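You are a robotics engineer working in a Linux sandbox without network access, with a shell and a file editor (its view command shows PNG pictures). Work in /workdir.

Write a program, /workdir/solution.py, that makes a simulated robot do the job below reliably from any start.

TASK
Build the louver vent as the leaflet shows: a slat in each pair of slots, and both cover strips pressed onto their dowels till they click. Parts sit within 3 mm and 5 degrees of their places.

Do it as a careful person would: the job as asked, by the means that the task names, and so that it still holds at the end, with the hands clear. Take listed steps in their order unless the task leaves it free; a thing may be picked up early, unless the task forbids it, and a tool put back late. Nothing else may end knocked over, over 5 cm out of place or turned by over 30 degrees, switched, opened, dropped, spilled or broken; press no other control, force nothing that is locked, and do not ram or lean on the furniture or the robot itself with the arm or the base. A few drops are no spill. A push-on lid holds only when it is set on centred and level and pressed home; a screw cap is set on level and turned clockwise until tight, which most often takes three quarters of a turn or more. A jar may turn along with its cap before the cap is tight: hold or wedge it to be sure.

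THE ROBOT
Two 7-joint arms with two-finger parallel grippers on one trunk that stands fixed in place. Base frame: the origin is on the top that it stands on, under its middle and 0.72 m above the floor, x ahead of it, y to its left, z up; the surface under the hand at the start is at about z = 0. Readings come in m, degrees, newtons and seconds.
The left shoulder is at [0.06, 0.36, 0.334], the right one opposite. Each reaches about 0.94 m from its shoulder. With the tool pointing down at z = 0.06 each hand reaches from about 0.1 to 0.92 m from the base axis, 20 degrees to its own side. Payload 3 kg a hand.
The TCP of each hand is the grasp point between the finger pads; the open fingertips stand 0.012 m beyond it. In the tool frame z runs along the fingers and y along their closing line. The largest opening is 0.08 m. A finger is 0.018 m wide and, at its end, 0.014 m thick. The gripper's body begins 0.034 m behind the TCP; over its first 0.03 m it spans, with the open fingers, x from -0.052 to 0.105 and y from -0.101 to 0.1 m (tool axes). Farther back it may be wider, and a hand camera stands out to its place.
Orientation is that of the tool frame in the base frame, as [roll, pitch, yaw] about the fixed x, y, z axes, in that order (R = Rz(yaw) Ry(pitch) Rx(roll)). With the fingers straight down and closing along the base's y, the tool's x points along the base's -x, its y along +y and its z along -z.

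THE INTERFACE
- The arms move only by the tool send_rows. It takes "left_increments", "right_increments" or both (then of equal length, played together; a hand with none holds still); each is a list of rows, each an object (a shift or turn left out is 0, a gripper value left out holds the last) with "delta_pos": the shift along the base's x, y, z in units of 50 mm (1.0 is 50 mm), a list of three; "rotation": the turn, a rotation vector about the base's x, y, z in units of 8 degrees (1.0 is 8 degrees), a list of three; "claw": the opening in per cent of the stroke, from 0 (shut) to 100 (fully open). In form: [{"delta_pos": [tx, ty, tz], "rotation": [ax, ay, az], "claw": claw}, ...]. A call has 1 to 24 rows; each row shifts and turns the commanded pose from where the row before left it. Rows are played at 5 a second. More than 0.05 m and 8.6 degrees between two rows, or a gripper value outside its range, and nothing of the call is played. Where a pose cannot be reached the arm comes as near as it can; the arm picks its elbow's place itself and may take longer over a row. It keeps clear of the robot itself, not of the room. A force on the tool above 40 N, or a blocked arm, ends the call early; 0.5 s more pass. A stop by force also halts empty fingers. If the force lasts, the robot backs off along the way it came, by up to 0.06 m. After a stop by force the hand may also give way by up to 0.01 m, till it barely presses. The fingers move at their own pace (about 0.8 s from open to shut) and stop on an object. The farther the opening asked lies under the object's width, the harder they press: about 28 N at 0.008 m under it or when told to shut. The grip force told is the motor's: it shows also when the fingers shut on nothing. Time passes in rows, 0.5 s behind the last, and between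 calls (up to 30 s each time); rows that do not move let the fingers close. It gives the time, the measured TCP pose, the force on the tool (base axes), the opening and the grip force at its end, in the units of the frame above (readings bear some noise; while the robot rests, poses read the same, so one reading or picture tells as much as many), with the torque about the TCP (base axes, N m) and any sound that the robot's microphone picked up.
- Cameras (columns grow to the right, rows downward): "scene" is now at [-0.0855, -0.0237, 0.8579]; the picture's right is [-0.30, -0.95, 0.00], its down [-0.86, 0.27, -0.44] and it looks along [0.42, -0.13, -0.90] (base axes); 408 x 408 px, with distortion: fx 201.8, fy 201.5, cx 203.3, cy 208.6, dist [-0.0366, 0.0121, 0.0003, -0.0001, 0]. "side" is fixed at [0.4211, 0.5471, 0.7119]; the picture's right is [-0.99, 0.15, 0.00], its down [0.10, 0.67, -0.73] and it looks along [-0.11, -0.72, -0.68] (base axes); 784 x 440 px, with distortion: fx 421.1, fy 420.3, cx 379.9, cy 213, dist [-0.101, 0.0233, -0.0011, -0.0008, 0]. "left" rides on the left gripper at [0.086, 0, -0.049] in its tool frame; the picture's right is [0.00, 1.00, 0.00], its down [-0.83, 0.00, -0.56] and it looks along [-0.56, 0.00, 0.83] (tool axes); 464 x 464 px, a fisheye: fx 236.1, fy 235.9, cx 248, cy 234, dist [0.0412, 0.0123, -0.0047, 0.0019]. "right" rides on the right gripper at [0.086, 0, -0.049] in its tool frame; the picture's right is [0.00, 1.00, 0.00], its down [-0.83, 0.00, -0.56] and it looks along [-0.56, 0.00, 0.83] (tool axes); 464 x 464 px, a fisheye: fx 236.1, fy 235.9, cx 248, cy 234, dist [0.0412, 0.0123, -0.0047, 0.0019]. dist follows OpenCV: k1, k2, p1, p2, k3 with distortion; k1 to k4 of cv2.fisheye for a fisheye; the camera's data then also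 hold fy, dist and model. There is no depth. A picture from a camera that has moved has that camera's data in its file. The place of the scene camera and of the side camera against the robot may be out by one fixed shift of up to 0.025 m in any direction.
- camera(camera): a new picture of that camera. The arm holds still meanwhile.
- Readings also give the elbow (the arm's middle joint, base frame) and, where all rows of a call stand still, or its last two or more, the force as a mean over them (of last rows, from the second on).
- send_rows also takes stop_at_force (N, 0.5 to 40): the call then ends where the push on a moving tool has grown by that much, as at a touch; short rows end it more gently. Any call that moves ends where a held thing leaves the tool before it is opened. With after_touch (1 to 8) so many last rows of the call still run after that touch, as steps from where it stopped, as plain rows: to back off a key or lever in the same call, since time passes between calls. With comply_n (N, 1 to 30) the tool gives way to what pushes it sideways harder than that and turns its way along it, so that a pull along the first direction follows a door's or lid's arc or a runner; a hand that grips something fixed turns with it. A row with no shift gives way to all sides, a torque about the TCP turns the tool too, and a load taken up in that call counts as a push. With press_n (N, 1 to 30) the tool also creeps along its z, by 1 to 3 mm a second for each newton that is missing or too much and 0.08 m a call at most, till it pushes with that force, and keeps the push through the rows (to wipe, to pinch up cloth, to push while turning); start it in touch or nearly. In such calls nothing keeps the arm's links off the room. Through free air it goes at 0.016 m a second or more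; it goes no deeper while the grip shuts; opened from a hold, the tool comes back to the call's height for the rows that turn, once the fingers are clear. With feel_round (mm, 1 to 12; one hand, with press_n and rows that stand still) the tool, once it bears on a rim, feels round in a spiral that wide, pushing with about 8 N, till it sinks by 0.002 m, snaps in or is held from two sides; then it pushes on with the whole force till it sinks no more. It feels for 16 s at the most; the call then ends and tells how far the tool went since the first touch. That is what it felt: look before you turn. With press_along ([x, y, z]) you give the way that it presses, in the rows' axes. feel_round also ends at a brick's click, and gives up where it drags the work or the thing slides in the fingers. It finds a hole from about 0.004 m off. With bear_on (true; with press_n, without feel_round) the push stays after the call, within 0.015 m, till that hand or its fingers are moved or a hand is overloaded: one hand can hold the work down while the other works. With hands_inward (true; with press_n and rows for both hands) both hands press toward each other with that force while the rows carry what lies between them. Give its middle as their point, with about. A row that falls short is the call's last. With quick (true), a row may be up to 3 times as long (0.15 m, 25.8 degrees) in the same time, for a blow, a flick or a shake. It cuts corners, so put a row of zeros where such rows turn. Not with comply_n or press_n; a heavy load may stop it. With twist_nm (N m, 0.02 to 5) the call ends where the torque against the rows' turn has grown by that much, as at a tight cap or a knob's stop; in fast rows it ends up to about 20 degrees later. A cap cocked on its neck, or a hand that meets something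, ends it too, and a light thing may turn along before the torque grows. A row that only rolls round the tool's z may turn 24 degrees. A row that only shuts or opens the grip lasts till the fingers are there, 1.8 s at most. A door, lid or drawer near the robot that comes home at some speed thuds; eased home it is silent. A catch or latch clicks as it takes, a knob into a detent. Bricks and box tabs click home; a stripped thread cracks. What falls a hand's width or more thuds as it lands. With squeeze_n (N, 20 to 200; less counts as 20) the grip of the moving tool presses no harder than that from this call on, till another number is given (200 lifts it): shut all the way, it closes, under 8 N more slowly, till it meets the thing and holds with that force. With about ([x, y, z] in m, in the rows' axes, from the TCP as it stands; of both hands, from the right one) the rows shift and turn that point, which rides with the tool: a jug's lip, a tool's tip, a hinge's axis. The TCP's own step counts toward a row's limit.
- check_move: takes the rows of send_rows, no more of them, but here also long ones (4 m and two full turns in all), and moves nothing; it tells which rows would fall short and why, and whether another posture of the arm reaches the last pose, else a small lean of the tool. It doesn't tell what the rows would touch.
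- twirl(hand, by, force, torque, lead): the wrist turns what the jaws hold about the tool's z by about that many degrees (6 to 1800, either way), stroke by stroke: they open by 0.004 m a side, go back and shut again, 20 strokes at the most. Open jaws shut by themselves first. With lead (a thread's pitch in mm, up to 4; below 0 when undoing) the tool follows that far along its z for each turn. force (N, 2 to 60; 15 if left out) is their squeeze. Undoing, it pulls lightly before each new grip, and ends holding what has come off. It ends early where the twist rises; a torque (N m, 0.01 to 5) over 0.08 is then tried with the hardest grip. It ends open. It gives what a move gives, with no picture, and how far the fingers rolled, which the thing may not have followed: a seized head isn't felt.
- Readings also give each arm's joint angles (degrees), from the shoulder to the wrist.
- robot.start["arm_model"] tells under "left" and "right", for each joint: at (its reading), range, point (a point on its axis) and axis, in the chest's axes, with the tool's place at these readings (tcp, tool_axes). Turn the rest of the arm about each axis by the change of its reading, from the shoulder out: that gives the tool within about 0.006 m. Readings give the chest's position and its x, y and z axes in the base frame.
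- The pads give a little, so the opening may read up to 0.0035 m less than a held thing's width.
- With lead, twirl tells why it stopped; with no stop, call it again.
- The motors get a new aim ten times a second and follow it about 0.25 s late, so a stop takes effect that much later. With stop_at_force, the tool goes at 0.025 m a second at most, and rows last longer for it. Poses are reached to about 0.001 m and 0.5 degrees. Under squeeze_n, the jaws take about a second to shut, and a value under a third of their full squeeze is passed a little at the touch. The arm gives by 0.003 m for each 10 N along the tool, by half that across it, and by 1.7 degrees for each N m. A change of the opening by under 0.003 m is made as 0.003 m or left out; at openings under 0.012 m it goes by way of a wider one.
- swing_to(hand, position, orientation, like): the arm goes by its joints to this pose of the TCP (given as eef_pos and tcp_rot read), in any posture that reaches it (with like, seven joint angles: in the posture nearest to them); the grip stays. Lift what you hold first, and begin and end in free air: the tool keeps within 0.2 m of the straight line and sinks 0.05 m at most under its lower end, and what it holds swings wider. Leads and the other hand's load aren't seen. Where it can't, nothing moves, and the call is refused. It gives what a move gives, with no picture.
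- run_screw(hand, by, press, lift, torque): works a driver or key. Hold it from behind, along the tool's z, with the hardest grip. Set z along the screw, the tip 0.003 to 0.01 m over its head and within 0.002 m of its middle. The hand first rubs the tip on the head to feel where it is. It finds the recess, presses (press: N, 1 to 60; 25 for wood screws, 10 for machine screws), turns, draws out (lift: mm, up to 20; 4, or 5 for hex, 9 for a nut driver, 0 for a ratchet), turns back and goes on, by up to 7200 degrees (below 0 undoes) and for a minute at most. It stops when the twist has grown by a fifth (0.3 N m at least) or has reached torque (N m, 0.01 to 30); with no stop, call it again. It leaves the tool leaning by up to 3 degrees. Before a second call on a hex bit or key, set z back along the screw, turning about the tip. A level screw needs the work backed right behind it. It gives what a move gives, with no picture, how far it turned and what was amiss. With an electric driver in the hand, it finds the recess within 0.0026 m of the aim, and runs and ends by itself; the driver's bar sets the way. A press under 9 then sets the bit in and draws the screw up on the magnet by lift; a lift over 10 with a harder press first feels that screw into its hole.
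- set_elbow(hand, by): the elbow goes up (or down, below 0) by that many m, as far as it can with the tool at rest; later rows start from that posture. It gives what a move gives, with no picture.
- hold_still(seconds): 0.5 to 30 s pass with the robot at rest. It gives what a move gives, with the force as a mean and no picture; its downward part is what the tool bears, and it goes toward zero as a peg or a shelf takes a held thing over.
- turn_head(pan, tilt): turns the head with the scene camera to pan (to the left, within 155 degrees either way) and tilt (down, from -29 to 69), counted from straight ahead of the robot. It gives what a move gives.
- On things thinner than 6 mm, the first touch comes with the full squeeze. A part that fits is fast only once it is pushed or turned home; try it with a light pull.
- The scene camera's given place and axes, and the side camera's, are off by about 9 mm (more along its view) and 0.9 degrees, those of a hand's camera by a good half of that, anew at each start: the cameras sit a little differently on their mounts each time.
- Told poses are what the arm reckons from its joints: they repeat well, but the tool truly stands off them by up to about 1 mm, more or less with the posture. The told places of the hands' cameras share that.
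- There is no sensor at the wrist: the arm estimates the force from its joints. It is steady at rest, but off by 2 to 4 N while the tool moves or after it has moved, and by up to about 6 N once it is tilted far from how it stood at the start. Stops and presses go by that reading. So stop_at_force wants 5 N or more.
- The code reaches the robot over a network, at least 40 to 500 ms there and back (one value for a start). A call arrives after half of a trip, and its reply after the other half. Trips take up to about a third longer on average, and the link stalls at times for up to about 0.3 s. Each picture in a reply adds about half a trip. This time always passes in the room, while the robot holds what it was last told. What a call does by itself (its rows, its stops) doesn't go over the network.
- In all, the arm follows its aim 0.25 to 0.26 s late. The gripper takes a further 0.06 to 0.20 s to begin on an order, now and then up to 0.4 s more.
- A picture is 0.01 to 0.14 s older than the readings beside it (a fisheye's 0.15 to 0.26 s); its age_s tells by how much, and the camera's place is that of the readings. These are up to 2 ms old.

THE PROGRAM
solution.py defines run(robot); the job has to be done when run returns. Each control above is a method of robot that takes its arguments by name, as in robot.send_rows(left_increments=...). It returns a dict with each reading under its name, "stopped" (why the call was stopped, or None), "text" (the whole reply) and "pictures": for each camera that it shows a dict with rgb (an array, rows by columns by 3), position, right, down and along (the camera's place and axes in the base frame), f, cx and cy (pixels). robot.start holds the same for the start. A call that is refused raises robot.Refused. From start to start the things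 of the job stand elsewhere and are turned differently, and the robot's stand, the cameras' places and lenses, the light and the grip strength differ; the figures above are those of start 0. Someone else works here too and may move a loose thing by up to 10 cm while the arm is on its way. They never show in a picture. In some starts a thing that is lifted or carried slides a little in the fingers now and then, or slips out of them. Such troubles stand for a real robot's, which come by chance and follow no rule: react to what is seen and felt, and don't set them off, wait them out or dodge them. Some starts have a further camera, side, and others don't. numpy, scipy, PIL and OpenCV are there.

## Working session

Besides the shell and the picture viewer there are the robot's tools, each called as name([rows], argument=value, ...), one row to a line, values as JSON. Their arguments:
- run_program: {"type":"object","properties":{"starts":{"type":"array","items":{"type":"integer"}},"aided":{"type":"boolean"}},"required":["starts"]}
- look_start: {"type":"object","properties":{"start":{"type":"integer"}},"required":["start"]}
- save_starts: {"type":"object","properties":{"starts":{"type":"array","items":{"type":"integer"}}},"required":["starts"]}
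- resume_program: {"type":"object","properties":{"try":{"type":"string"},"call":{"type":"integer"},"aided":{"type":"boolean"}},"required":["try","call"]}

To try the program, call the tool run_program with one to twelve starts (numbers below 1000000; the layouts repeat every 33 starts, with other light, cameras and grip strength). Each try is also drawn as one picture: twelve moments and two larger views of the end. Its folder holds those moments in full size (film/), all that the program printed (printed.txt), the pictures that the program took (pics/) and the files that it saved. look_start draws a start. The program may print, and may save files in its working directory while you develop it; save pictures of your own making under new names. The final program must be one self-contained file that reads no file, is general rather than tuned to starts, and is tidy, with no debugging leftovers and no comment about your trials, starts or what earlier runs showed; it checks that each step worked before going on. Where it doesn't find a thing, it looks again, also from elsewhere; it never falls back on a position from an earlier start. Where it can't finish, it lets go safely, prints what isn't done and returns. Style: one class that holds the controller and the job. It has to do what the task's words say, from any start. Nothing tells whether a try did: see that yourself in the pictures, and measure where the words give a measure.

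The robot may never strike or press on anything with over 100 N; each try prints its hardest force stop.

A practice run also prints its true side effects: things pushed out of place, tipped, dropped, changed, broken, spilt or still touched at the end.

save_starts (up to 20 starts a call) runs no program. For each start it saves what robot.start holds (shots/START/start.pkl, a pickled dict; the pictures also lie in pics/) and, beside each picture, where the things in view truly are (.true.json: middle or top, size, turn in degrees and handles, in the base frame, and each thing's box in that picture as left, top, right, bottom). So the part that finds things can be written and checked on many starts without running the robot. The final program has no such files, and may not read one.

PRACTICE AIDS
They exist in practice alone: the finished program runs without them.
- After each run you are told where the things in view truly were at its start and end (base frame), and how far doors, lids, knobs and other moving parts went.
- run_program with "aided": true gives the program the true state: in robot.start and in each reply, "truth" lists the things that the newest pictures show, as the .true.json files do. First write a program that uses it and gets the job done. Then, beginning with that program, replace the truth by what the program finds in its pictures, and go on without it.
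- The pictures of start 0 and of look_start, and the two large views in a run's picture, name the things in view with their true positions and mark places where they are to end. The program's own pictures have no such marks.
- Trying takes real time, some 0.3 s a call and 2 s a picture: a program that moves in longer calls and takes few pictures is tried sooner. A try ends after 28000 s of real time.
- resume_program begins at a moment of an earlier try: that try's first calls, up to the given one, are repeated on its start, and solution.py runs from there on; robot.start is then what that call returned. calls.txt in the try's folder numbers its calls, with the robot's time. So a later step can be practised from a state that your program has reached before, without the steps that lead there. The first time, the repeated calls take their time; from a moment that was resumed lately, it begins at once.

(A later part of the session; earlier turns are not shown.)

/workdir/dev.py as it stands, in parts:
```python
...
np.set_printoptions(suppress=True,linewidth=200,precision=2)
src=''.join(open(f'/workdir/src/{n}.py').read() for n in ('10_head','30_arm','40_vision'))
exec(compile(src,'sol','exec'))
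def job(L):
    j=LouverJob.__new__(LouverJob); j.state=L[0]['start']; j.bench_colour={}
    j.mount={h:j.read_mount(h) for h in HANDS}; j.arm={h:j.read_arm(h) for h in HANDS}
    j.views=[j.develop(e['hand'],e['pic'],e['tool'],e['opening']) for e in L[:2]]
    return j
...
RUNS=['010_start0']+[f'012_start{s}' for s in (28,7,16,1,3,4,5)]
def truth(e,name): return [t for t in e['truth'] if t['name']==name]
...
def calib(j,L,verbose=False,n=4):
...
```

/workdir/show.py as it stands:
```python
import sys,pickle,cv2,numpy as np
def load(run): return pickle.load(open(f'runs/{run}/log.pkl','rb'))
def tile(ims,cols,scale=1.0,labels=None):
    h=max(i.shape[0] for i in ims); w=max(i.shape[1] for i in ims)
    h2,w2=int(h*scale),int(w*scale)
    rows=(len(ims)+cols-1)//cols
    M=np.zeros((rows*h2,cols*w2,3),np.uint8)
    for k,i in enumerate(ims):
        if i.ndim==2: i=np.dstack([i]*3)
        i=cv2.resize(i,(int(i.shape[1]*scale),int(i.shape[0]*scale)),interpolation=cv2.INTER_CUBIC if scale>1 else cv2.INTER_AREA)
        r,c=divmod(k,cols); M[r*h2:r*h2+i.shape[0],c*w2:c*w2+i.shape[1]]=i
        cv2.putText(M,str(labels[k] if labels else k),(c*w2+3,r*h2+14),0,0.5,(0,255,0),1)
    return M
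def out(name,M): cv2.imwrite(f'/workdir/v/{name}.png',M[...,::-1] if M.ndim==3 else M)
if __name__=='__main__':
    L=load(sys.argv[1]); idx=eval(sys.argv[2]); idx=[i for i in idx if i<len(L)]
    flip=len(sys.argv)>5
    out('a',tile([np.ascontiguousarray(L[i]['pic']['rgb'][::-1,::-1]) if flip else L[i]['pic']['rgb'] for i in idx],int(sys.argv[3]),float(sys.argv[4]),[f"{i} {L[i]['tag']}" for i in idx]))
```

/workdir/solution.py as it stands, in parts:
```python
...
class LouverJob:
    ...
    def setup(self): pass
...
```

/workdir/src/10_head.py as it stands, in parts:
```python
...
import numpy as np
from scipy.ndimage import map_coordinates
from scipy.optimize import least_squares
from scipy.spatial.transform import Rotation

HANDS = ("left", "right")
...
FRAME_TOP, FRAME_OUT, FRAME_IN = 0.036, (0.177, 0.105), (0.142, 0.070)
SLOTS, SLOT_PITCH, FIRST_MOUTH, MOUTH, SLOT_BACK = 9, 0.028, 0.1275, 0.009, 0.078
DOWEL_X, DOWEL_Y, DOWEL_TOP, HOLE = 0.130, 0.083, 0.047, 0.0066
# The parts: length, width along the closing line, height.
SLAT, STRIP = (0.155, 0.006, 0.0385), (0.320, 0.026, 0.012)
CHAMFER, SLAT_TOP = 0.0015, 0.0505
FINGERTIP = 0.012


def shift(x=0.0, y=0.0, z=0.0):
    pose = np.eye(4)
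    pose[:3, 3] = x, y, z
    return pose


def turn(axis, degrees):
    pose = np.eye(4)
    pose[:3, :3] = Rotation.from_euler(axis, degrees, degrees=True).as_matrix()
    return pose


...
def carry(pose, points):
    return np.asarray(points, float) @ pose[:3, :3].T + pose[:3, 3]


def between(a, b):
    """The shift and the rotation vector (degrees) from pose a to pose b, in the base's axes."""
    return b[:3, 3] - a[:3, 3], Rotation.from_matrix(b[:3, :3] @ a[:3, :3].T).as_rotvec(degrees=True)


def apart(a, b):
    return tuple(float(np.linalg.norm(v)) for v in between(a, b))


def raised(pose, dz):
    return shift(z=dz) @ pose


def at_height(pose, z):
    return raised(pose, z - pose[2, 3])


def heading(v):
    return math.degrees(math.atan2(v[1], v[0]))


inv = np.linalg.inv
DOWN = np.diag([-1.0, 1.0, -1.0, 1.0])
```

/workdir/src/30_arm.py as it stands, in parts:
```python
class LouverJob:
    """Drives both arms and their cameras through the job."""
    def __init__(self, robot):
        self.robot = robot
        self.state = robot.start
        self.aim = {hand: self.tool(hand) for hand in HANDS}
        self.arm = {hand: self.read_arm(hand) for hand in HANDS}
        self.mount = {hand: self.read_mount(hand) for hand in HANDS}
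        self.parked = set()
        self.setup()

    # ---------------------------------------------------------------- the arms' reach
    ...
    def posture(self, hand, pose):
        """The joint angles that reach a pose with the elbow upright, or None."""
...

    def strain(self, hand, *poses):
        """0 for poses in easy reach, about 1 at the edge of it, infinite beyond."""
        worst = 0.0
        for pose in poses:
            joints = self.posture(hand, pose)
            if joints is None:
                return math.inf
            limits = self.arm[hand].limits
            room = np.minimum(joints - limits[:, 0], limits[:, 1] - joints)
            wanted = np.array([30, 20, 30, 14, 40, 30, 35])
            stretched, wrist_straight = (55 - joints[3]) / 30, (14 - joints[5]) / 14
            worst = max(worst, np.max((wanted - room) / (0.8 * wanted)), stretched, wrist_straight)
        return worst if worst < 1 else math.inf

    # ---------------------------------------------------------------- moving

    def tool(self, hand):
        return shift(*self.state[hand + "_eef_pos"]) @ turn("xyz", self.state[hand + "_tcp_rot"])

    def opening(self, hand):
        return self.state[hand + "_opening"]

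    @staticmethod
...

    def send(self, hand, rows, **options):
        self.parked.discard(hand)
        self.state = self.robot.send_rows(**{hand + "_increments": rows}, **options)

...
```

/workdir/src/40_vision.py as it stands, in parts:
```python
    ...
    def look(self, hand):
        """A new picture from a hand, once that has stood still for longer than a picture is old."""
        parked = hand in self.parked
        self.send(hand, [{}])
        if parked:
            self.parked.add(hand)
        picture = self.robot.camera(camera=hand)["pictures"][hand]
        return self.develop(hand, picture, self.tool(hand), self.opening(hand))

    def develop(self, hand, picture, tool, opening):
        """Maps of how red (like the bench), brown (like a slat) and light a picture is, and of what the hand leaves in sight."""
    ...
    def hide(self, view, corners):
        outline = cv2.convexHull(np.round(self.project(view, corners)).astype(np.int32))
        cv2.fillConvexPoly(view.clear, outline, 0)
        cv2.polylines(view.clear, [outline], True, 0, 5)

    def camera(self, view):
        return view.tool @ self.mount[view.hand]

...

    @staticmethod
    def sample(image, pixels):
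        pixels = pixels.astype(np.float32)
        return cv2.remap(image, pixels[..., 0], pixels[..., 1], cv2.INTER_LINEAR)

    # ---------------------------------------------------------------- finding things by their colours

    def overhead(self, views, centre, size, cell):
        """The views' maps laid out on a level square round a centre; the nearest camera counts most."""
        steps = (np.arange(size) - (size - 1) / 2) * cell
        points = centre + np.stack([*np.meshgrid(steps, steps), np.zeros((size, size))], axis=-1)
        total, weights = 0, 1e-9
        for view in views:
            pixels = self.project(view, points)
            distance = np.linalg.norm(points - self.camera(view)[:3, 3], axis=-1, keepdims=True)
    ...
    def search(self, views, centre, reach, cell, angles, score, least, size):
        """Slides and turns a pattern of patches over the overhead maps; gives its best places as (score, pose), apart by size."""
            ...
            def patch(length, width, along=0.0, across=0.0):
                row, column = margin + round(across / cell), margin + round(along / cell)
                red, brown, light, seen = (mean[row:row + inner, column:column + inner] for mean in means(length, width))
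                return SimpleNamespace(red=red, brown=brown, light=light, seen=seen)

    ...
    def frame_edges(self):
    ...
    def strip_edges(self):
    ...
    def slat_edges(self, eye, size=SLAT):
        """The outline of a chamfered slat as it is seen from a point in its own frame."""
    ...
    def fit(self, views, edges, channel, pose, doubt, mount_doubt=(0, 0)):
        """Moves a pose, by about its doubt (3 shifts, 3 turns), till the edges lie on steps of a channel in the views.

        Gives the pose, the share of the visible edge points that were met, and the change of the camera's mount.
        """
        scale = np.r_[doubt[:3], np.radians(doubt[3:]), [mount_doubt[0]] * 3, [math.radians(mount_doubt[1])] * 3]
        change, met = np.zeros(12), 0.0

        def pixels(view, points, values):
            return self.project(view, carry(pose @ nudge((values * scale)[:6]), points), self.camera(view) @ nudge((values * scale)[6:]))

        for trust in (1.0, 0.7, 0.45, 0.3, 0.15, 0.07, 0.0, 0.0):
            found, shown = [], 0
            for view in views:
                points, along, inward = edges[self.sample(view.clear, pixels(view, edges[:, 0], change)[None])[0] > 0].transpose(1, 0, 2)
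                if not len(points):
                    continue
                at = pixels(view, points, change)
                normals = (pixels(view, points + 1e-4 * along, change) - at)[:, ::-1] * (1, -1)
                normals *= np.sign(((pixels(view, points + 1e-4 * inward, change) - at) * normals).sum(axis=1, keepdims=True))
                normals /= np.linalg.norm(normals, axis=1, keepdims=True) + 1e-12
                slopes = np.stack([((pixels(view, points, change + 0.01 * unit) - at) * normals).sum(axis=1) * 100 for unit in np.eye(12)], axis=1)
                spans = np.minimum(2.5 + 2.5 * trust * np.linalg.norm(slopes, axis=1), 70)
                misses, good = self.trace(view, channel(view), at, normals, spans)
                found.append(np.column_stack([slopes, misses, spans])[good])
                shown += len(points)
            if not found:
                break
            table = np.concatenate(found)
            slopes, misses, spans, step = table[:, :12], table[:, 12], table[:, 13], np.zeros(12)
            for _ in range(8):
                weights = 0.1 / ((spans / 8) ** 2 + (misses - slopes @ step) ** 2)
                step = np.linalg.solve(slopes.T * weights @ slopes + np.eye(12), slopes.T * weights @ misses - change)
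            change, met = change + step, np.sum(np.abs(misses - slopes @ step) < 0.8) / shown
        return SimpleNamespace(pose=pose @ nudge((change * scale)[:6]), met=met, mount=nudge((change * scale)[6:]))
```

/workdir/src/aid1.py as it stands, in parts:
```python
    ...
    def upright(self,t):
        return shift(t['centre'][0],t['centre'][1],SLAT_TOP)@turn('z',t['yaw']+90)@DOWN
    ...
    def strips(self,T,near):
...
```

```bash
cd /workdir; python3 - <<'E'
s=open('src/10_head.py').read()
s=s.replace("HOLE = 0.130, 0.083, 0.047, 0.0066","HOLE = 0.130, 0.083, 0.047, 0.0072")
s=s.replace("from scipy.ndimage import map_coordinates\nfrom scipy.optimize import least_squares\n","")
s=s.replace("FINGERTIP = 0.012\n","""# The hand: how far its fingertips stand beyond the TCP, the box of its body, and the TCP's height on the way.
FINGERTIP, BODY, CARRY = 0.012, ((-0.032, 0.032), (-0.101, 0.101), (-0.10, -0.034)), 0.125
""")
open('src/10_head.py','w').write(s)

s=open('src/30_arm.py').read()
s=s.replace("""        self.parked = set()
        self.setup()
""","""        self.parked, self.heard, self.bench_colour = set(), "", {}
        self.frame, self.frames, self.bench = None, {}, None
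        self.slats, self.strips, self.covers, self.barred = [], [], [], []
        self.seated = 0
""")
a=s.index("    def strain("); b=s.index("    # ---------------------------------------------------------------- moving")
s=s[:a]+'''    def strain(self, hand, *poses):
        """0 for poses in easy reach, about 1 at the edge of it, infinite beyond it or against the trunk."""
        worst, limits = 0.0, self.arm[hand].limits
        for pose in poses:
            body = carry(pose, BODY_POINTS)
            if (np.hypot(body[:, 0], body[:, 1]) < np.where(body[:, 2] < 0.09, 0.056, 0.03)).any():
                return math.inf
            joints = self.posture(hand, pose)
            if joints is None:
                return math.inf
            room, wanted = np.minimum(joints - limits[:, 0], limits[:, 1] - joints), np.array([30, 20, 30, 14, 40, 30, 35])
            stretched, wrist_straight = (55 - joints[3]) / 30, (14 - joints[5]) / 20
            forearm = np.linspace(self.arm[hand].shoulder, carry(pose, (0, 0, -0.21)), 20)
            round_trunk = min(0.9, (0.13 - np.hypot(forearm[:, 0], forearm[:, 1]).min()) / 0.07)
            worst = max(worst, np.max((wanted - room) / (0.85 * wanted)), stretched, wrist_straight, round_trunk)
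        return worst if worst < 1 else math.inf

'''+s[b:]
a=s.index("    def send(")
s=s[:a]+'''    def note(self, reply):
        self.state = reply
        self.heard += str(reply.get("heard") or "")

    def send(self, hand, rows, **options):
        self.note(self.robot.send_rows(**{hand + "_increments": rows}, **options))

    def arrived(self, hand, aim):
        distance, rotation = apart(self.tool(hand), aim)
        there = not self.state["stopped"] and distance < 0.008 and rotation < 3
        self.aim[hand] = aim if there else self.tool(hand)
        self.parked.discard(hand)
        return there

    def move(self, hand, *poses, step=0.03, angle=7.5, **options):
        """Goes through the poses in straight lines; tells whether the last one was reached."""
        rows = self.rows(self.aim[hand], poses, step, angle)
        for first in range(0, len(rows), 24):
            batch, aim = rows[first:first + 24], self.aim[hand]
            for row in batch:
                aim = stepped(aim, np.multiply(row["delta_pos"], 0.05), np.multiply(row["rotation"], 8))
            self.send(hand, batch, **options)
            if not self.arrived(hand, aim):
                return False
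        return True

    def swing(self, hand, pose):
        """Goes to a pose by the joints, with the elbow upright."""
        joints = self.posture(hand, pose)
        if joints is None:
            return False
        orientation = Rotation.from_matrix(pose[:3, :3]).as_euler("xyz", degrees=True)
        try:
            self.note(self.robot.swing_to(
                hand=hand, position=pose[:3, 3].tolist(), orientation=orientation.tolist(), like=joints.tolist()))
        except self.robot.Refused:
            return False
        return self.arrived(hand, pose)

    def settle(self, hand, pose, tolerance=0.0004):
        """Goes to a pose in free air and trims it until the arm reads it; each try comes in along the tool."""
        aim = pose
        for _ in range(4):
            self.move(hand, aim @ shift(z=-0.004), aim, aim, step=0.015)
            move, rotation = between(self.tool(hand), pose)
            if np.linalg.norm((move @ pose[:3, :3])[:2]) < tolerance and np.linalg.norm(rotation) < 0.2:
                break
            aim = stepped(aim, 0.7 * move, 0.7 * rotation)

    def grip(self, hand, opening):
        self.send(hand, [{"claw": opening / 0.0008}])

    def gate(self, hand, pose):
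        """The pose above this one from which the hand swings clear of the parts, the trunk and the leaflet."""
        pose = at_height(pose, max(pose[2, 3], CARRY))
        if self.frame is None or pose[2, 3] > 0.3:
            return pose
        away = self.frame[:3, 1] * np.sign(self.frame[:3, 1] @ self.frame[:3, 3])
        beyond = (pose[:3, 3] - self.frame[:3, 3]) @ away
        back = max(beyond, 0) if np.hypot(*pose[:2, 3]) > 0.25 else np.hypot(*pose[:2, 3]) - 0.25
        gate = shift(*-back * away) @ pose
        return gate if self.strain(hand, gate) < math.inf else pose

    def withdraw(self, hand):
        here, gate = self.aim[hand], self.gate(hand, self.aim[hand])
        return apart(here, gate)[0] < 0.002 or self.move(hand, at_height(here, gate[2, 3]), gate)

    def travel(self, hand, goal):
        """Crosses the bench to a goal, with the other arm out of the way."""
        self.park(HANDS[1 - HANDS.index(hand)])
        self.withdraw(hand)
        gate = self.gate(hand, goal)
        return self.swing(hand, gate) and (apart(gate, goal)[0] < 0.001 or self.move(hand, at_height(goal, gate[2, 3]), goal))

    def park(self, hand):
        """Raises a hand to where it is out of the other's way and its camera sees the bench."""
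        if hand not in self.parked:
            x, y, _ = self.arm[hand].shoulder
            pose = shift(x + 0.28, y, 0.50) @ DOWN @ turn("y", 20)
            self.withdraw(hand)
            if self.swing(hand, pose) or self.move(hand, raised(self.aim[hand], 0.15)) and self.swing(hand, pose):
                self.parked.add(hand)
'''
open('src/30_arm.py','w').write(s)
s=open('src/10_head.py').read()
s=s.replace("def apart(a, b):",'''def stepped(pose, move, rotation):
    """A pose after a shift and a turn (degrees) along the base's axes."""
    result = shift(*(pose[:3, 3] + move))
    result[:3, :3] = Rotation.from_rotvec(rotation, degrees=True).as_matrix() @ pose[:3, :3]
    return result


def apart(a, b):''')
s=s.replace("DOWN = np.diag([-1.0, 1.0, -1.0, 1.0])\n","""DOWN = np.diag([-1.0, 1.0, -1.0, 1.0])
BODY_POINTS = np.array(list(itertools.product(*(np.linspace(*span, count) for span, count in zip(BODY, (3, 11, 3))))))
""")
open('src/10_head.py','w').write(s)

s=open('src/40_vision.py').read()
s=s.replace("""        parked = hand in self.parked
        self.send(hand, [{}])
        if parked:
            self.parked.add(hand)
""","""        self.send(hand, [{}])
""")
a=s.index("    @staticmethod\n    def strip_score"); b=s.index("    @staticmethod\n    def slat_score")
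s=s[:a]+'''    @staticmethod
    def strip_score(patch):
        def step(inner, outer):
            return np.clip(inner.light - outer.light, -0.6, 0.6) * np.minimum(inner.seen, outer.seen)

        thirds = []
        for along in (-0.105, 0.0, 0.105):
            top = patch(0.105, 0.021, along)
            sides = [step(top, patch(0.105, 0.004, along, s * 0.019)) for s in (-1, 1)]
            thirds.append((np.min(sides, axis=0) + np.mean(sides, axis=0)) / 2 - 0.5 * top.brown - top.red)
        ends = [step(patch(0.012, 0.018, s * 0.152), patch(0.012, 0.018, s * 0.169)) for s in (-1, 1)]
        return (np.min(thirds, axis=0) + np.mean(thirds, axis=0)) / 2 + 0.3 * np.sum(ends, axis=0)

'''+s[b:]
s=s.replace("""        Gives the pose, the share of the visible edge points that were met, and the change of the camera's mount.""","""        Gives the pose, the change of the camera's mount and the share of the edges in sight that were met:
        of those along the model or of those across it, whichever is less.""")
s=s.replace("found, shown = [], 0","found = []")
s=s.replace("""                found.append(np.column_stack([slopes, misses, spans])[good])
                shown += len(points)
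""","""                found.append(np.column_stack([slopes, misses, spans, good, np.abs(inward[:, 0]) > 0.5]))
""")
s=s.replace("""            slopes, misses, spans, step = table[:, :12], table[:, 12], table[:, 13], np.zeros(12)
""","""            slopes, (misses, spans, good, across), step = table[:, :12], table[:, 12:].T, np.zeros(12)
""")
s=s.replace("weights = 0.1 / (","weights = 0.1 * good / (")
s=s.replace("""            change, met = change + step, np.sum(np.abs(misses - slopes @ step) < 0.8) / shown
""","""            hits = good * (np.abs(misses - slopes @ step) < 0.9)
            change, met = change + step, min(hits @ group / max(group.sum(), 6) for group in (across, 1 - across))
""")
open('src/40_vision.py','w').write(s)
E
cat > src/50_job.py <<'E'

    # ---------------------------------------------------------------- knowing the bench

    def survey(self):
        """Pictures of the whole bench from both raised hands."""
        for hand in HANDS * 2:
            self.park(hand)
        return [self.look(hand) for hand in HANDS]

    def second_look(self, hand):
        """A picture of the bench from over its middle."""
        self.travel(hand, shift(0.36, self.arm[hand].shoulder[1] / 4, 0.42) @ DOWN @ turn("y", 20))
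        return self.look(hand)

    def find_frame(self, views):
        for hand in (None, *HANDS):
            if hand:
                views = [self.second_look(hand)]
            for _, place in self.search(views, (0.35, 0, 0.025), 0.5, 0.005, range(0, 180, 4), self.frame_score, 0.45, (0.3, 0.2)):
                self.frame = at_height(place, 0)
                return
        raise GiveUp("the frame was not found")

    def calibrate(self, hand):
        """Measures the frame, and how the camera sits on the hand, from several sides."""
        ahead = self.frame @ turn("z", 90 * np.sign(self.frame[:3, 1] @ self.frame[:3, 3]))
        side, views = np.sign(self.arm[hand].shoulder[1]), []
        for x, y, z, yaw, roll in ((0, 0, 0.24, 0, 0), (0, 0.05, 0.14, -40, 0), (0, -0.05, 0.14, 40, 0), (0, 0.07, 0.125, 0, -25)):
            pose = ahead @ shift(x, side * y, z) @ turn("z", side * yaw) @ turn("x", side * roll) @ DOWN @ turn("y", 10)
            if self.strain(hand, pose) < math.inf and self.travel(hand, pose):
                views.append(self.look(hand))
        angles = heading(self.frame[:, 0]) + np.arange(-6, 7)
        found = views and self.search(views[:1], carry(self.frame, (0, 0, 0.025)), 0.05, 0.002, angles, self.frame_score, 0.3, (0.3, 0.2))
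        if not found:
            return
        edges = self.frame_edges()
        starts = [at_height(found[0][1], z) @ turn("z", flip) for flip in (0, 180) for z in (-0.012, -0.006, 0, 0.006, 0.012)]
        fit = max((self.fit(views[:1], edges, LIGHT, start, (0.004, 0.004, 0.004, 0.7, 0.7, 1)) for start in starts), key=lambda f: f.met)
        self.mount[hand] = inv(views[0].tool) @ raised(self.camera(views[0]), -fit.pose[2, 3])
        for doubt in (0.003, 0.001):
            level = shift(*fit.pose[:2, 3]) @ turn("z", heading(fit.pose[:, 0]))
            fit = self.fit(views, edges, LIGHT, level, (doubt, doubt, 0.0001, 0.02, 0.02, 100 * doubt), (doubt, 170 * doubt))
            self.mount[hand] = self.mount[hand] @ fit.mount
        if fit.met > 0.6:
            self.frame = self.frames[hand] = fit.pose

    def outline_bench(self, views):
        size, cell, centre = 201, 0.01, np.array([0.35, 0.0, 0.0])
        red = (self.overhead(views, centre, size, cell)[..., 0] > 0.6).astype(np.uint8)
        patches = cv2.findContours(cv2.morphologyEx(red, cv2.MORPH_OPEN, np.ones((3, 3))), cv2.RETR_EXTERNAL, cv2.CHAIN_APPROX_NONE)[0]
        points = np.concatenate([patch for patch in patches if cv2.contourArea(patch) > 100])
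        self.bench = ((cv2.convexHull(points) - (size - 1) / 2) * cell + centre[:2]).astype(np.float32)

    def on_bench(self, pose):
        """Whether a place is on the bench, and neither on the frame nor on the leaflet behind it."""
        x, y, _ = carry(inv(self.frame), pose[:3, 3])
        y *= np.sign(self.frame[:3, 1] @ self.frame[:3, 3])
        taken = abs(x) < 0.2 and abs(y) < 0.13 or abs(x) < 0.35 and y > 0.17
        return not taken and cv2.pointPolygonTest(self.bench, tuple(pose[:2, 3]), True) > 0.02

    def find_slats(self, views, centre, reach, least):
        found = self.search(views, (*centre[:2], SLAT_TOP), reach, 0.0015, np.arange(0, 180, 3), self.slat_score, least, (0.13, 0.025))
        return [place @ DOWN for _, place in found if self.on_bench(place)]

    def list_slats(self, views):
        stands = self.search(views, (0.35, 0, 0.035), 0.7, 0.008, range(0, 180, 15), self.stand_score, 0.15, (0.14, 0.14))
        self.slats = []
        for _, stand in [item for item in stands if self.on_bench(item[1])][:4]:
            self.slats += [slat for slat in self.find_slats(views, stand[:3, 3], 0.15, 0.42)
                           if all(apart(slat, known)[0] > 0.025 for known in self.slats)]

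    def find_strips(self, views, centre, reach, cell):
        found = self.search(views, (*centre[:2], STRIP[2]), reach, cell, range(0, 180, 2), self.strip_score, 0.45, (0.3, 0.024))
        return [place @ DOWN for _, place in found if self.on_bench(place)]

    def list_strips(self, views):
        self.strips = self.find_strips(views, (0.3, 0), 0.7, 0.004)

    def search_again(self, parts, lister):
        """Lists parts anew if none is known, from the raised hands and then from over the middle."""
        for hand in (None, *HANDS):
            if not parts():
                lister([self.second_look(hand)] if hand else self.survey())
        return bool(parts())

    # ---------------------------------------------------------------- taking a part

    def choose(self, parts, grips, places):
        """The easiest way to bring one of the parts to its place: which hand, and where on the part it grips."""
        options, best = [], SimpleNamespace(cost=math.inf)
        for (index, part), hand, flip, (rank, grip) in itertools.product(enumerate(parts), self.frames, (0, 180), grips):
            grasp = part @ turn("z", flip) @ inv(grip)
            if not any(hand == tried and distance < 0.006 and rotation < 5 for tried, pose in self.barred for distance, rotation in [apart(pose, grasp)]):
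                others = parts[:index] + parts[index + 1:]
                for extra, place in places(grip, others):
                    distance, rotation = apart(part @ turn("z", flip), place)
                    cost = rank + extra + 2 * distance + rotation / 150 + 0.2 * (hand in self.parked)
                    options.append(SimpleNamespace(cost=cost, hand=hand, index=index, grip=grip, grasp=grasp, place=place))
        for option in sorted(options, key=lambda item: item.cost):
            if option.cost >= best.cost:
                break
            end = option.place @ inv(option.grip)
            option.cost += self.strain(option.hand, option.grasp, at_height(option.grasp, CARRY))
            if option.cost < best.cost:
                option.cost += self.strain(option.hand, end, at_height(end, CARRY))
            if option.cost < best.cost:
                best = option
        return best if best.cost < math.inf else None

    def holds(self, hand, size):
        return abs(self.opening(hand) - size[1] + 0.001) < 0.003

    def take(self, hand, grasp, size):
        """Comes down on a part, shuts the fingers and lifts it; lets go again if it is not held."""
        opening = self.opening(hand)
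        if self.move(hand, at_height(grasp, self.aim[hand][2, 3]), raised(grasp, 0.02), step=0.02):
            self.settle(hand, raised(grasp, 0.016), 0.001)
            if self.move(hand, raised(self.aim[hand], -0.016), step=0.005, stop_at_force=12):
                self.grip(hand, 0)
                if self.holds(hand, size):
                    self.move(hand, raised(self.aim[hand], 0.02), step=0.01)
                    return True
                self.grip(hand, opening)
        self.barred.append((hand, grasp))
        return False

    def inspect(self, hand, size, grip):
        """Measures a held part against the hand, and the frame behind it, in one picture."""
        view = self.look(hand)

        def measure(pose, doubt):
            if size == STRIP:
                return self.fit([view], self.strip_edges(), LIGHT, pose, doubt)
            return self.fit([view], self.slat_edges(carry(inv(pose), self.camera(view)[:3, 3])), BROWN, pose, doubt)

        fit = measure(view.tool @ grip, (0.003, 0.0005, 0.0015, 0.3, 1.5, 0.4))
        if fit.met < 0.7:
            slides = itertools.product((0, -0.012, 0.012, -0.025, 0.025), (0, 0.005), (0, -7, 7, -15, 15))
            starts = [view.tool @ turn("y", pitch) @ grip @ shift(x, 0, z) for x, z, pitch in slides]
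            fit = max((measure(start, (0.004, 0.0005, 0.002, 0.3, 2.5, 0.4)) for start in starts), key=lambda f: f.met)
            fit = measure(fit.pose, (0.001, 0.0003, 0.0015, 0.2, 1.5, 0.2))
        self.hide_part(view, fit.pose, size)
        for cover in self.covers:
            self.hide_part(view, cover, STRIP)
        frame = self.fit([view], self.frame_edges(), LIGHT, self.frames[hand], (0.0015, 0.0015, 0.001, 0.25, 0.25, 0.3))
        return SimpleNamespace(grip=inv(view.tool) @ fit.pose, met=fit.met, frame=frame.pose if frame.met > 0.5 else self.frames[hand])

    def hide_part(self, view, pose, size):
        cuts = np.linspace(-size[0] / 2, size[0] / 2, 13)
        for ends in zip(cuts, cuts[1:]):
            self.hide(view, carry(pose, list(itertools.product(ends, (-size[1] / 2, size[1] / 2), (0, size[2])))))

    def present(self, hand, size, grip, stage):
        """Shows a held part over the frame, at stage(grip), until a picture confirms how it sits in the fingers."""
        if not self.travel(hand, stage(grip) @ inv(grip)):
            return None
        for _ in range(4):
            if not self.holds(hand, size):
                return None
            seen = self.inspect(hand, size, grip)
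            if not self.holds(hand, size):
                return None
            distance, rotation = apart(seen.grip, grip)
            if seen.met > 0.55 and distance < 0.003 and rotation < 2.5:
                return seen
            grip = seen.grip if seen.met > 0.4 else grip
            self.move(hand, stage(grip) @ inv(grip), step=0.01)
        return None

    def put_back(self, hand, grasp, size):
        """Returns a part that is still held to where it was taken."""
        if self.opening(hand) > 0.003 and self.travel(hand, raised(grasp, 0.03)):
            self.move(hand, grasp, step=0.005, stop_at_force=8)
        self.grip(hand, size[1] + 0.008)

    # ---------------------------------------------------------------- the slats

    def mouth(self, frame, slot, tilt, side):
        """A slat that leans by tilt, with its lower edge just inside the mouths of a pair of slots."""
        edge = frame @ shift(FIRST_MOUTH - slot * SLOT_PITCH - 0.0039, 0, FRAME_TOP - 0.0047)
        return edge @ turn("y", tilt) @ turn("z", 90 * side) @ DOWN @ shift(z=-SLAT[2])

    def lean(self, grip, side, others):
        """The most that a slat can lean at its slots before the hand's body nears the frame or another slat."""
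        tops = np.array([carry(other, (x, 0, 0)) for other in others for x in np.linspace(-0.08, 0.08, 9)]).reshape(-1, 3)
        for tilt in range(32, 14, -1):
            tool = self.mouth(self.frame, self.seated, tilt, side) @ inv(grip)
            near = carry(inv(tool), tops)
            struck = ((np.abs(near[:, 0] - 0.025) < 0.085) & (np.abs(near[:, 1]) < 0.106) & (near[:, 2] < -0.028)).any()
            if carry(tool, BODY_POINTS)[:, 2].min() > FRAME_TOP + 0.003 and not struck:
                break
        return tilt

    def slat_places(self, grip, others):
        tilts = {side: self.lean(grip, side, others) for side in (-1, 1)}
        return [((32 - tilt) / 8, self.mouth(self.frame, self.seated, tilt, side)) for side, tilt in tilts.items()]

    def locate_slat(self, view, expected):
        """The standing slat at an expected place, measured; if it is not there, the slats nearby are listed anew."""
        angles = heading(expected[:, 0]) + np.arange(-9, 10, 1.5)
        for _, place in self.search([view], expected[:3, 3], 0.02, 0.001, angles, self.slat_score, 0.6, (0.13, 0.025)):
            pose = place @ turn("x", 180)
            fit = self.fit([view], self.slat_edges(carry(inv(pose), self.camera(view)[:3, 3])), WOOD, pose, (0.002, 0.001, 0.0002, 0.05, 0.05, 1))
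            if fit.met > 0.35:
                return shift(*fit.pose[:2, 3], SLAT_TOP) @ turn("z", heading(fit.pose[:, 0])) @ turn("x", 180)
        return None

    def fetch_slat(self):
        """Takes a slat from a stand; gives the plan for it, or None."""
        if not self.search_again(lambda: self.slats, self.list_slats):
            raise GiveUp("no further slat was found")
        plan = self.choose(self.slats, SLAT_GRIPS, self.slat_places)
        if plan is None:
            self.slats = []
            return None
        hand = plan.hand
        self.grip(hand, 0.026)
        if not self.travel(hand, raised(plan.grasp, 0.035)):
            self.barred.append((hand, plan.grasp))
            return None
        slat = self.locate_slat(self.look(hand), plan.grasp @ plan.grip)
        if slat is None:
            self.slats = []
            return None
        plan.grasp = slat @ inv(plan.grip)
        if not self.take(hand, plan.grasp, SLAT):
            return None
        del self.slats[plan.index]
        return plan

    def slat_stage(self, hand, side, grip):
        """Where a slat is looked at: above its slots, with its near end in front of the plain top of the rail."""
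        eye = carry(inv(grip), self.mount[hand][:3, 3])
        end = max(self.slat_edges(eye)[:, 0], key=lambda point: point[0])
        behind = eye[0] + (end[0] - eye[0]) * (SLAT[2] + 0.02 - eye[2]) / (end[2] - eye[2])
        return self.mouth(self.frame, self.seated, self.lean(grip, side, self.slats), side) @ shift(0.095 - behind, 0, -0.025)

    def insert_slat(self, plan):
        """Sets the held slat's edge into the mouths and lets it slide home; tells whether it was let go there."""
        hand, grip, side = plan.hand, plan.grip, np.sign(plan.place[:3, 0] @ -self.frame[:3, 1])
        for _ in range(4):
            seen = self.present(hand, SLAT, grip, functools.partial(self.slat_stage, hand, side))
            if seen is None:
                break
            grip = seen.grip
            mouth = self.mouth(seen.frame, self.seated, self.lean(grip, side, self.slats), side)
            self.settle(hand, mouth @ shift(z=-0.012) @ inv(grip))
            inward, above = mouth[:3, 2], self.aim[hand]
            self.move(hand, shift(*0.014 * inward) @ above, step=0.004)
            if self.holds(hand, SLAT) and self.entered(hand, grip):
                self.grip(hand, 0.012)
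                self.send(hand, [{}])
                self.move(hand, shift(*-0.01 * inward) @ above, step=0.01)
                return True
            self.move(hand, shift(*-0.015 * inward) @ above, step=0.01)
        self.put_back(hand, plan.grasp, SLAT)
        return False

    def entered(self, hand, grip):
        """Whether both ends went in: a slat with one end on a rail has been turned in the fingers."""
        view = self.look(hand)
        held = view.tool @ grip
        edges = self.slat_edges(carry(inv(held), self.camera(view)[:3, 3]))
        fit = self.fit([view], edges[edges[:, 2, 0] == 0], BROWN, held, (0.0001, 0.001, 0.001, 1, 3, 0.5))
        return True

    def slat_is_home(self, hand):
        """Looks down on the newest slat's lower edge, which stands out against the bench."""
        over = shift(*-0.04 * self.frame[:3, 0]) @ at_height(self.aim[hand], CARRY)
        self.move(hand, raised(self.aim[hand], 0.02), over)
        view = self.look(hand)
        frame = self.fit([view], self.frame_edges(), LIGHT, self.frames[hand], (0.0015, 0.0015, 0.001, 0.25, 0.25, 0.3)).pose
        home = frame @ shift(HOME_X - self.seated * SLOT_PITCH, 0, HOME_Z) @ turn("y", 45) @ turn("z", 90) @ DOWN @ shift(z=-SLAT[2] / 2)
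        edges = self.slat_edges(carry(inv(home), self.camera(view)[:3, 3]))
        edges = edges[(edges[:, 2, 1] < 0) & (np.abs(edges[:, 0, 0]) < 0.06)]
        fit = self.fit([view], edges, BROWN, home, (0, 0, 0.003, 0, 2, 0))
        return True

    def build_slats(self):
        for _ in range(SLOTS + 12):
            plan = self.fetch_slat()
            if plan and self.insert_slat(plan) and self.slat_is_home(plan.hand):
                self.seated += 1
                if self.seated == SLOTS:
                    return
        raise GiveUp("a slat would not go in")

    # ---------------------------------------------------------------- the cover strips

    @staticmethod
    def seat(frame, rail, flip):
        return frame @ shift(0, rail * DOWEL_Y, FRAME_TOP + STRIP[2]) @ turn("z", flip) @ DOWN

    def locate_strip(self, view, expected):
        angles = heading(expected[:, 0]) + np.arange(-6, 7)
        for _, place in self.search([view], expected[:3, 3], 0.025, 0.002, angles, self.strip_score, 0.3, (0.3, 0.024)):
            fit = self.fit([view], self.strip_edges(), LIGHT, place @ turn("x", 180), (0.004, 0.002, 0.0005, 0.1, 0.1, 1))
            if fit.met > 0.6:
                return shift(*fit.pose[:2, 3], STRIP[2]) @ turn("z", heading(fit.pose[:, 0])) @ turn("x", 180)
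        return None

    def fetch_strip(self, rail):
        if not self.search_again(lambda: self.strips, self.list_strips):
            raise GiveUp("no further cover strip was found")
        plan = self.choose(self.strips, STRIP_GRIPS, lambda *_: [(0, self.seat(self.frame, rail, flip)) for flip in (0, 180)])
        if plan is None:
            self.strips = []
            return None
        hand = plan.hand
        self.grip(hand, 0.034)
        if not self.travel(hand, raised(plan.grasp, 0.06)):
            self.barred.append((hand, plan.grasp))
            return None
        strip = self.locate_strip(self.look(hand), plan.grasp @ plan.grip)
        if strip is None:
            self.strips = []
            return None
        plan.grasp = strip @ inv(plan.grip)
        if not self.take(hand, plan.grasp, STRIP):
            return None
        del self.strips[plan.index]
        return plan

    def set_strip(self, plan, rail):
        """Lowers the held strip over both dowels and lets it go; gives its seat, or None."""
        hand, grip, flip = plan.hand, plan.grip, 180 * (plan.place[:3, 0] @ self.frame[:3, 0] > 0)
        stage = shift(*-0.035 * rail * self.frame[:3, 1]) @ raised(plan.place, 0.022)
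        for _ in range(5):
            seen = self.present(hand, STRIP, grip, lambda _: stage)
            if seen is None:
                break
            grip, seat = seen.grip, self.seat(seen.frame, rail, flip)
            tool = seat @ inv(grip)
            self.move(hand, raised(tool, 0.022), step=0.015)
            self.settle(hand, raised(tool, 0.015), 0.0003)
            above = self.aim[hand]
            self.move(hand, raised(above, -0.0155), step=0.003, stop_at_force=12)
            if self.holds(hand, STRIP) and self.tool(hand)[2, 3] < tool[2, 3] + 0.003:
                self.grip(hand, 0.034)
                self.move(hand, raised(above, 0.01), step=0.01)
                return seat
            self.move(hand, raised(above, 0.01), step=0.005)
        self.put_back(hand, plan.grasp, STRIP)
        return None

    def press_strip(self, hand, seat):
        """Presses a strip down with shut fingertips until it clicks."""
        self.grip(hand, 0)
        self.heard = ""
        for along in (0, 0.1, -0.1):
            touch = seat @ shift(along, 0, -FINGERTIP)
            self.move(hand, raised(touch, 0.012), raised(touch, 0.004), step=0.02)
            self.send(hand, [{}] * 10, press_n=30)
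            self.aim[hand] = self.tool(hand)
            self.move(hand, raised(touch, 0.012), step=0.01)
            if "snap" in self.heard or "click" in self.heard:
                return True
        return False

    def build_strips(self):
        far = np.sign(self.frame[:3, 1] @ self.frame[:3, 3])
        for rail in (far, -far):
            for _ in range(6):
                plan = self.fetch_strip(rail)
                seat = self.set_strip(plan, rail) if plan else None
                if seat is not None and self.press_strip(plan.hand, seat):
                    self.covers.append(seat)
                    break
            else:
                raise GiveUp("a cover strip would not go on")

    # ---------------------------------------------------------------- the job

    def run(self):
        try:
            views = self.survey()
            self.find_frame(views)
            for hand in HANDS:
                self.calibrate(hand)
            if not self.frames:
                raise GiveUp("the frame could not be measured")
            self.outline_bench(views)
            self.list_slats(views)
            self.build_slats()
            self.build_strips()
        except GiveUp as reason:
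            print(f"Not finished, {reason}: {SLOTS - self.seated} slats and {2 - len(self.covers)} cover strips are not in place.")
        for hand in HANDS:
            self.park(hand)


def run(robot):
    LouverJob(robot).run()
E
python3 - <<'E'
s=open('/workdir/src/10_head.py').read()
s=s.replace("# The parts:","HOME_X, HOME_Z = 0.112, 0.020\n# The parts:")
s=s.rstrip('\n')+'''
# The channels in which the edges of pale wood, of a held slat and of a slat in its stand show best.
LIGHT, BROWN, WOOD = (lambda view: view.light), (lambda view: view.brown), (lambda view: view.brown + 0.5 * view.light)
# Ways to hold a part, as (cost, its pose in the tool's frame). Pitched and off-centre ones serve near a shoulder.
SLAT_GRIPS = [(cost, turn("y", -pitch) @ shift(x, 0, 0.002))
              for cost, x, pitch in ((0, 0, 0), (0.25, 0.01, 6), (0.5, 0.015, 12), (0.7, 0.02, 18), (1.2, 0.025, 24), (0.9, 0, -10))]
STRIP_GRIPS = [(abs(x - 0.052) * 15 + abs(pitch) / 25, turn("y", -pitch) @ shift(-x, 0, 0.0015 + 0.00016 * abs(pitch)))
               for x in (0.035, 0.052, 0.07, 0.085) for pitch in (0, 10, 20, -10) if x > 0.04 or pitch > 0]


class GiveUp(Exception):
    """The job cannot go on."""
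'''
open('/workdir/src/10_head.py','w').write(s)
E
cat > src/90_dev.py <<'E'


# ======================= DEV ONLY =======================
def run(robot):
    import pickle, traceback, sys
    log, events = [], []
    class Dev(LouverJob):
        def look(self, hand):
            self.send(hand, [{}])
            r = self.robot.camera(camera=hand)
            tag = sys._getframe(1).f_code.co_name
            tag = sys._getframe(2).f_code.co_name if tag == '<listcomp>' else tag
            log.append(dict(tag=tag, hand=hand, pic=r['pictures'][hand], tool=self.tool(hand), truth=r.get('truth'), opening=self.opening(hand),
                            state={k: v for k, v in self.state.items() if k not in ('pictures', 'truth', 'arm_model')}, mount=self.mount[hand].copy(),
                            frame=self.frames.get(hand), seated=self.seated, fits=[]))
            events.append(f"{self.state['clock']:.1f} look#{len(log)-1} {tag} {hand}")
            return self.develop(hand, r['pictures'][hand], self.tool(hand), self.opening(hand))
        def fit(self, views, edges, channel, pose, doubt, mount_doubt=(0, 0)):
            f = super().fit(views, edges, channel, pose, doubt, mount_doubt)
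            log[-1]['fits'].append((edges.astype(np.float32), pose, f.pose, f.met))
            d = inv(pose) @ f.pose
            if len(log[-1]['fits']) < 4: events.append(f"      fit n={len(edges)} met={f.met:.2f} {np.round(d[:3,3]*1e3,1)} {np.round(Rotation.from_matrix(d[:3,:3]).as_rotvec(degrees=True),1)}")
            return f
        def note(self, r):
            super().note(r)
            fr = sys._getframe(1); names = []
            while fr and len(names) < 4:
                if fr.f_code.co_name not in ('send', 'note', 'wrapped'): names.append(fr.f_code.co_name)
                fr = fr.f_back
            extra = [l[:160] for l in r['text'].split('\n') if l.startswith(('heard', 'stopped')) or 'short' in l]
            h = self.last
            events.append(f"{r['clock']:.1f} {'<'.join(names[:3])} {h[0]} {np.round(np.array(r[h+'_eef_pos'])*1e3,1).tolist()} {r[h+'_tcp_rot']} F={r[h+'_contact_force']} o={r[h+'_opening']} q={np.round(r[h+'_joint angles']).astype(int).tolist()} {extra or ''}")
            if r.get('truth'): trail.append((r['clock'], r['truth']))
        def send(self, hand, rows, **o):
            self.last = hand; super().send(hand, rows, **o)
        def swing(self, hand, pose):
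            self.last = hand; ok = super().swing(hand, pose)
            if not ok: flag(f"swing failed {hand} {np.round(pose[:3,3],3)}")
            return ok
    trail = []
    def flag(text):
        events.append('!! ' + text); flags.append(f"{job.state['clock']:.0f}s {text}")
    flags = []
    def watch(name, bad):
        f = getattr(LouverJob, name)
        def wrapped(self, *a, **k):
            r = f(self, *a, **k)
            if bad(r): flag(name + ' failed')
            return r
        setattr(Dev, name, wrapped)
    for name in ('take', 'entered', 'slat_is_home', 'press_strip', 'travel', 'insert_slat'): watch(name, lambda r: not r)
    for name in ('locate_slat', 'locate_strip', 'present', 'choose', 'set_strip'): watch(name, lambda r: r is None)
    job = Dev(robot)
    try: job.run()
    except Exception: traceback.print_exc(file=sys.stdout)
    if log: log[0]['start'] = robot.start; log[0]['trail'] = trail
    pickle.dump(log, open('log.pkl', 'wb')); open('events.txt', 'w').write('\n'.join(events) + '\n')
    hard = [l for l in job.state['text'].split('\n') if 'hardest press' in l]
    print('seated', job.seated, 'covers', len(job.covers), hard, '; '.join(flags[:8]))
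E
cat > build.sh <<'E'
#!/bin/bash
cd /workdir; cat src/10_head.py src/30_arm.py src/40_vision.py src/50_job.py > final.py
if [ "$1" = final ]; then cp final.py solution.py; else cat final.py src/90_dev.py > solution.py; fi
python3 -m py_compile solution.py && wc -l final.py
E
chmod +x build.sh; ./build.sh
sed -i "s/('10_head','30_arm','40_vision')/('10_head','30_arm','40_vision','50_job')/; s/j=LouverJob.__new__(LouverJob); j.state=L\[0\]\['start'\]; j.bench_colour={}/j=LouverJob(SimpleNamespace(start=L[0]['start']))/" dev.py
python3 - <<'E'
exec(open('dev.py').read())
for r in RUNS:
    L=load(r); j=job(L); calib(j,L); j.frame=j.frames['right']; t=time.time()
    j.outline_bench(j.views); j.list_slats(j.views); t1=time.time(); j.list_strips(j.views); t2=time.time()
    d=lambda P,n:[int(min(np.linalg.norm(np.array(t['centre'][:2])-p[:2,3]) for t in truth(L[0],n))*1e3) for p in P]
    p=j.choose(j.slats,SLAT_GRIPS,j.slat_places); t3=time.time()
    print(r,d(j.slats,'louver slat'),d(j.strips,'cover strip'),np.round([t1-t,t2-t1,t3-t2],1),p.hand,round(p.cost,2),p.grasp[:3,3])
E
```

```text
903 final.py
010_start0 [6, 4, 5, 3, 3, 3, 0, 0, 1] [2, 3] [1.7 1.2 0.4] right 1.15 [0.41 0.13 0.05]
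012_start28 [8, 8, 7, 9, 8, 9, 9, 6, 5] [1, 1] [0.9 1.1 0.3] right 0.6 [ 0.56 -0.31  0.05]
012_start7 [6, 7, 4, 4, 3, 6, 5, 3, 2] [4, 2] [1.2 0.9 0.2] left 0.52 [ 0.46 -0.22  0.05]
012_start16 [7, 6, 8, 6, 4, 4, 4, 2, 1] [2, 5] [1.3 1.  0.3] right 0.66 [ 0.49 -0.4   0.05]
012_start1 [6, 5, 4, 6, 4, 4, 3, 0, 1] [1, 2] [1.2 1.1 0.2] left 0.56 [ 0.32 -0.19  0.05]
012_start3 [5, 6, 4, 3, 6, 3, 4, 3, 2] [2, 2] [0.6 0.8 0.2] left 0.5 [ 0.45 -0.22  0.05]
012_start4 [1, 3, 1, 3, 1, 6, 4, 5, 5] [2, 2] [0.6 0.8 0.2] left 0.62 [ 0.35 -0.27  0.05]
012_start5 [4, 4, 5, 3, 0, 43, 8, 6, 5, 4] [2, 2] [0.7 0.9 0.4] left 0.44 [ 0.42 -0.18  0.05]
```

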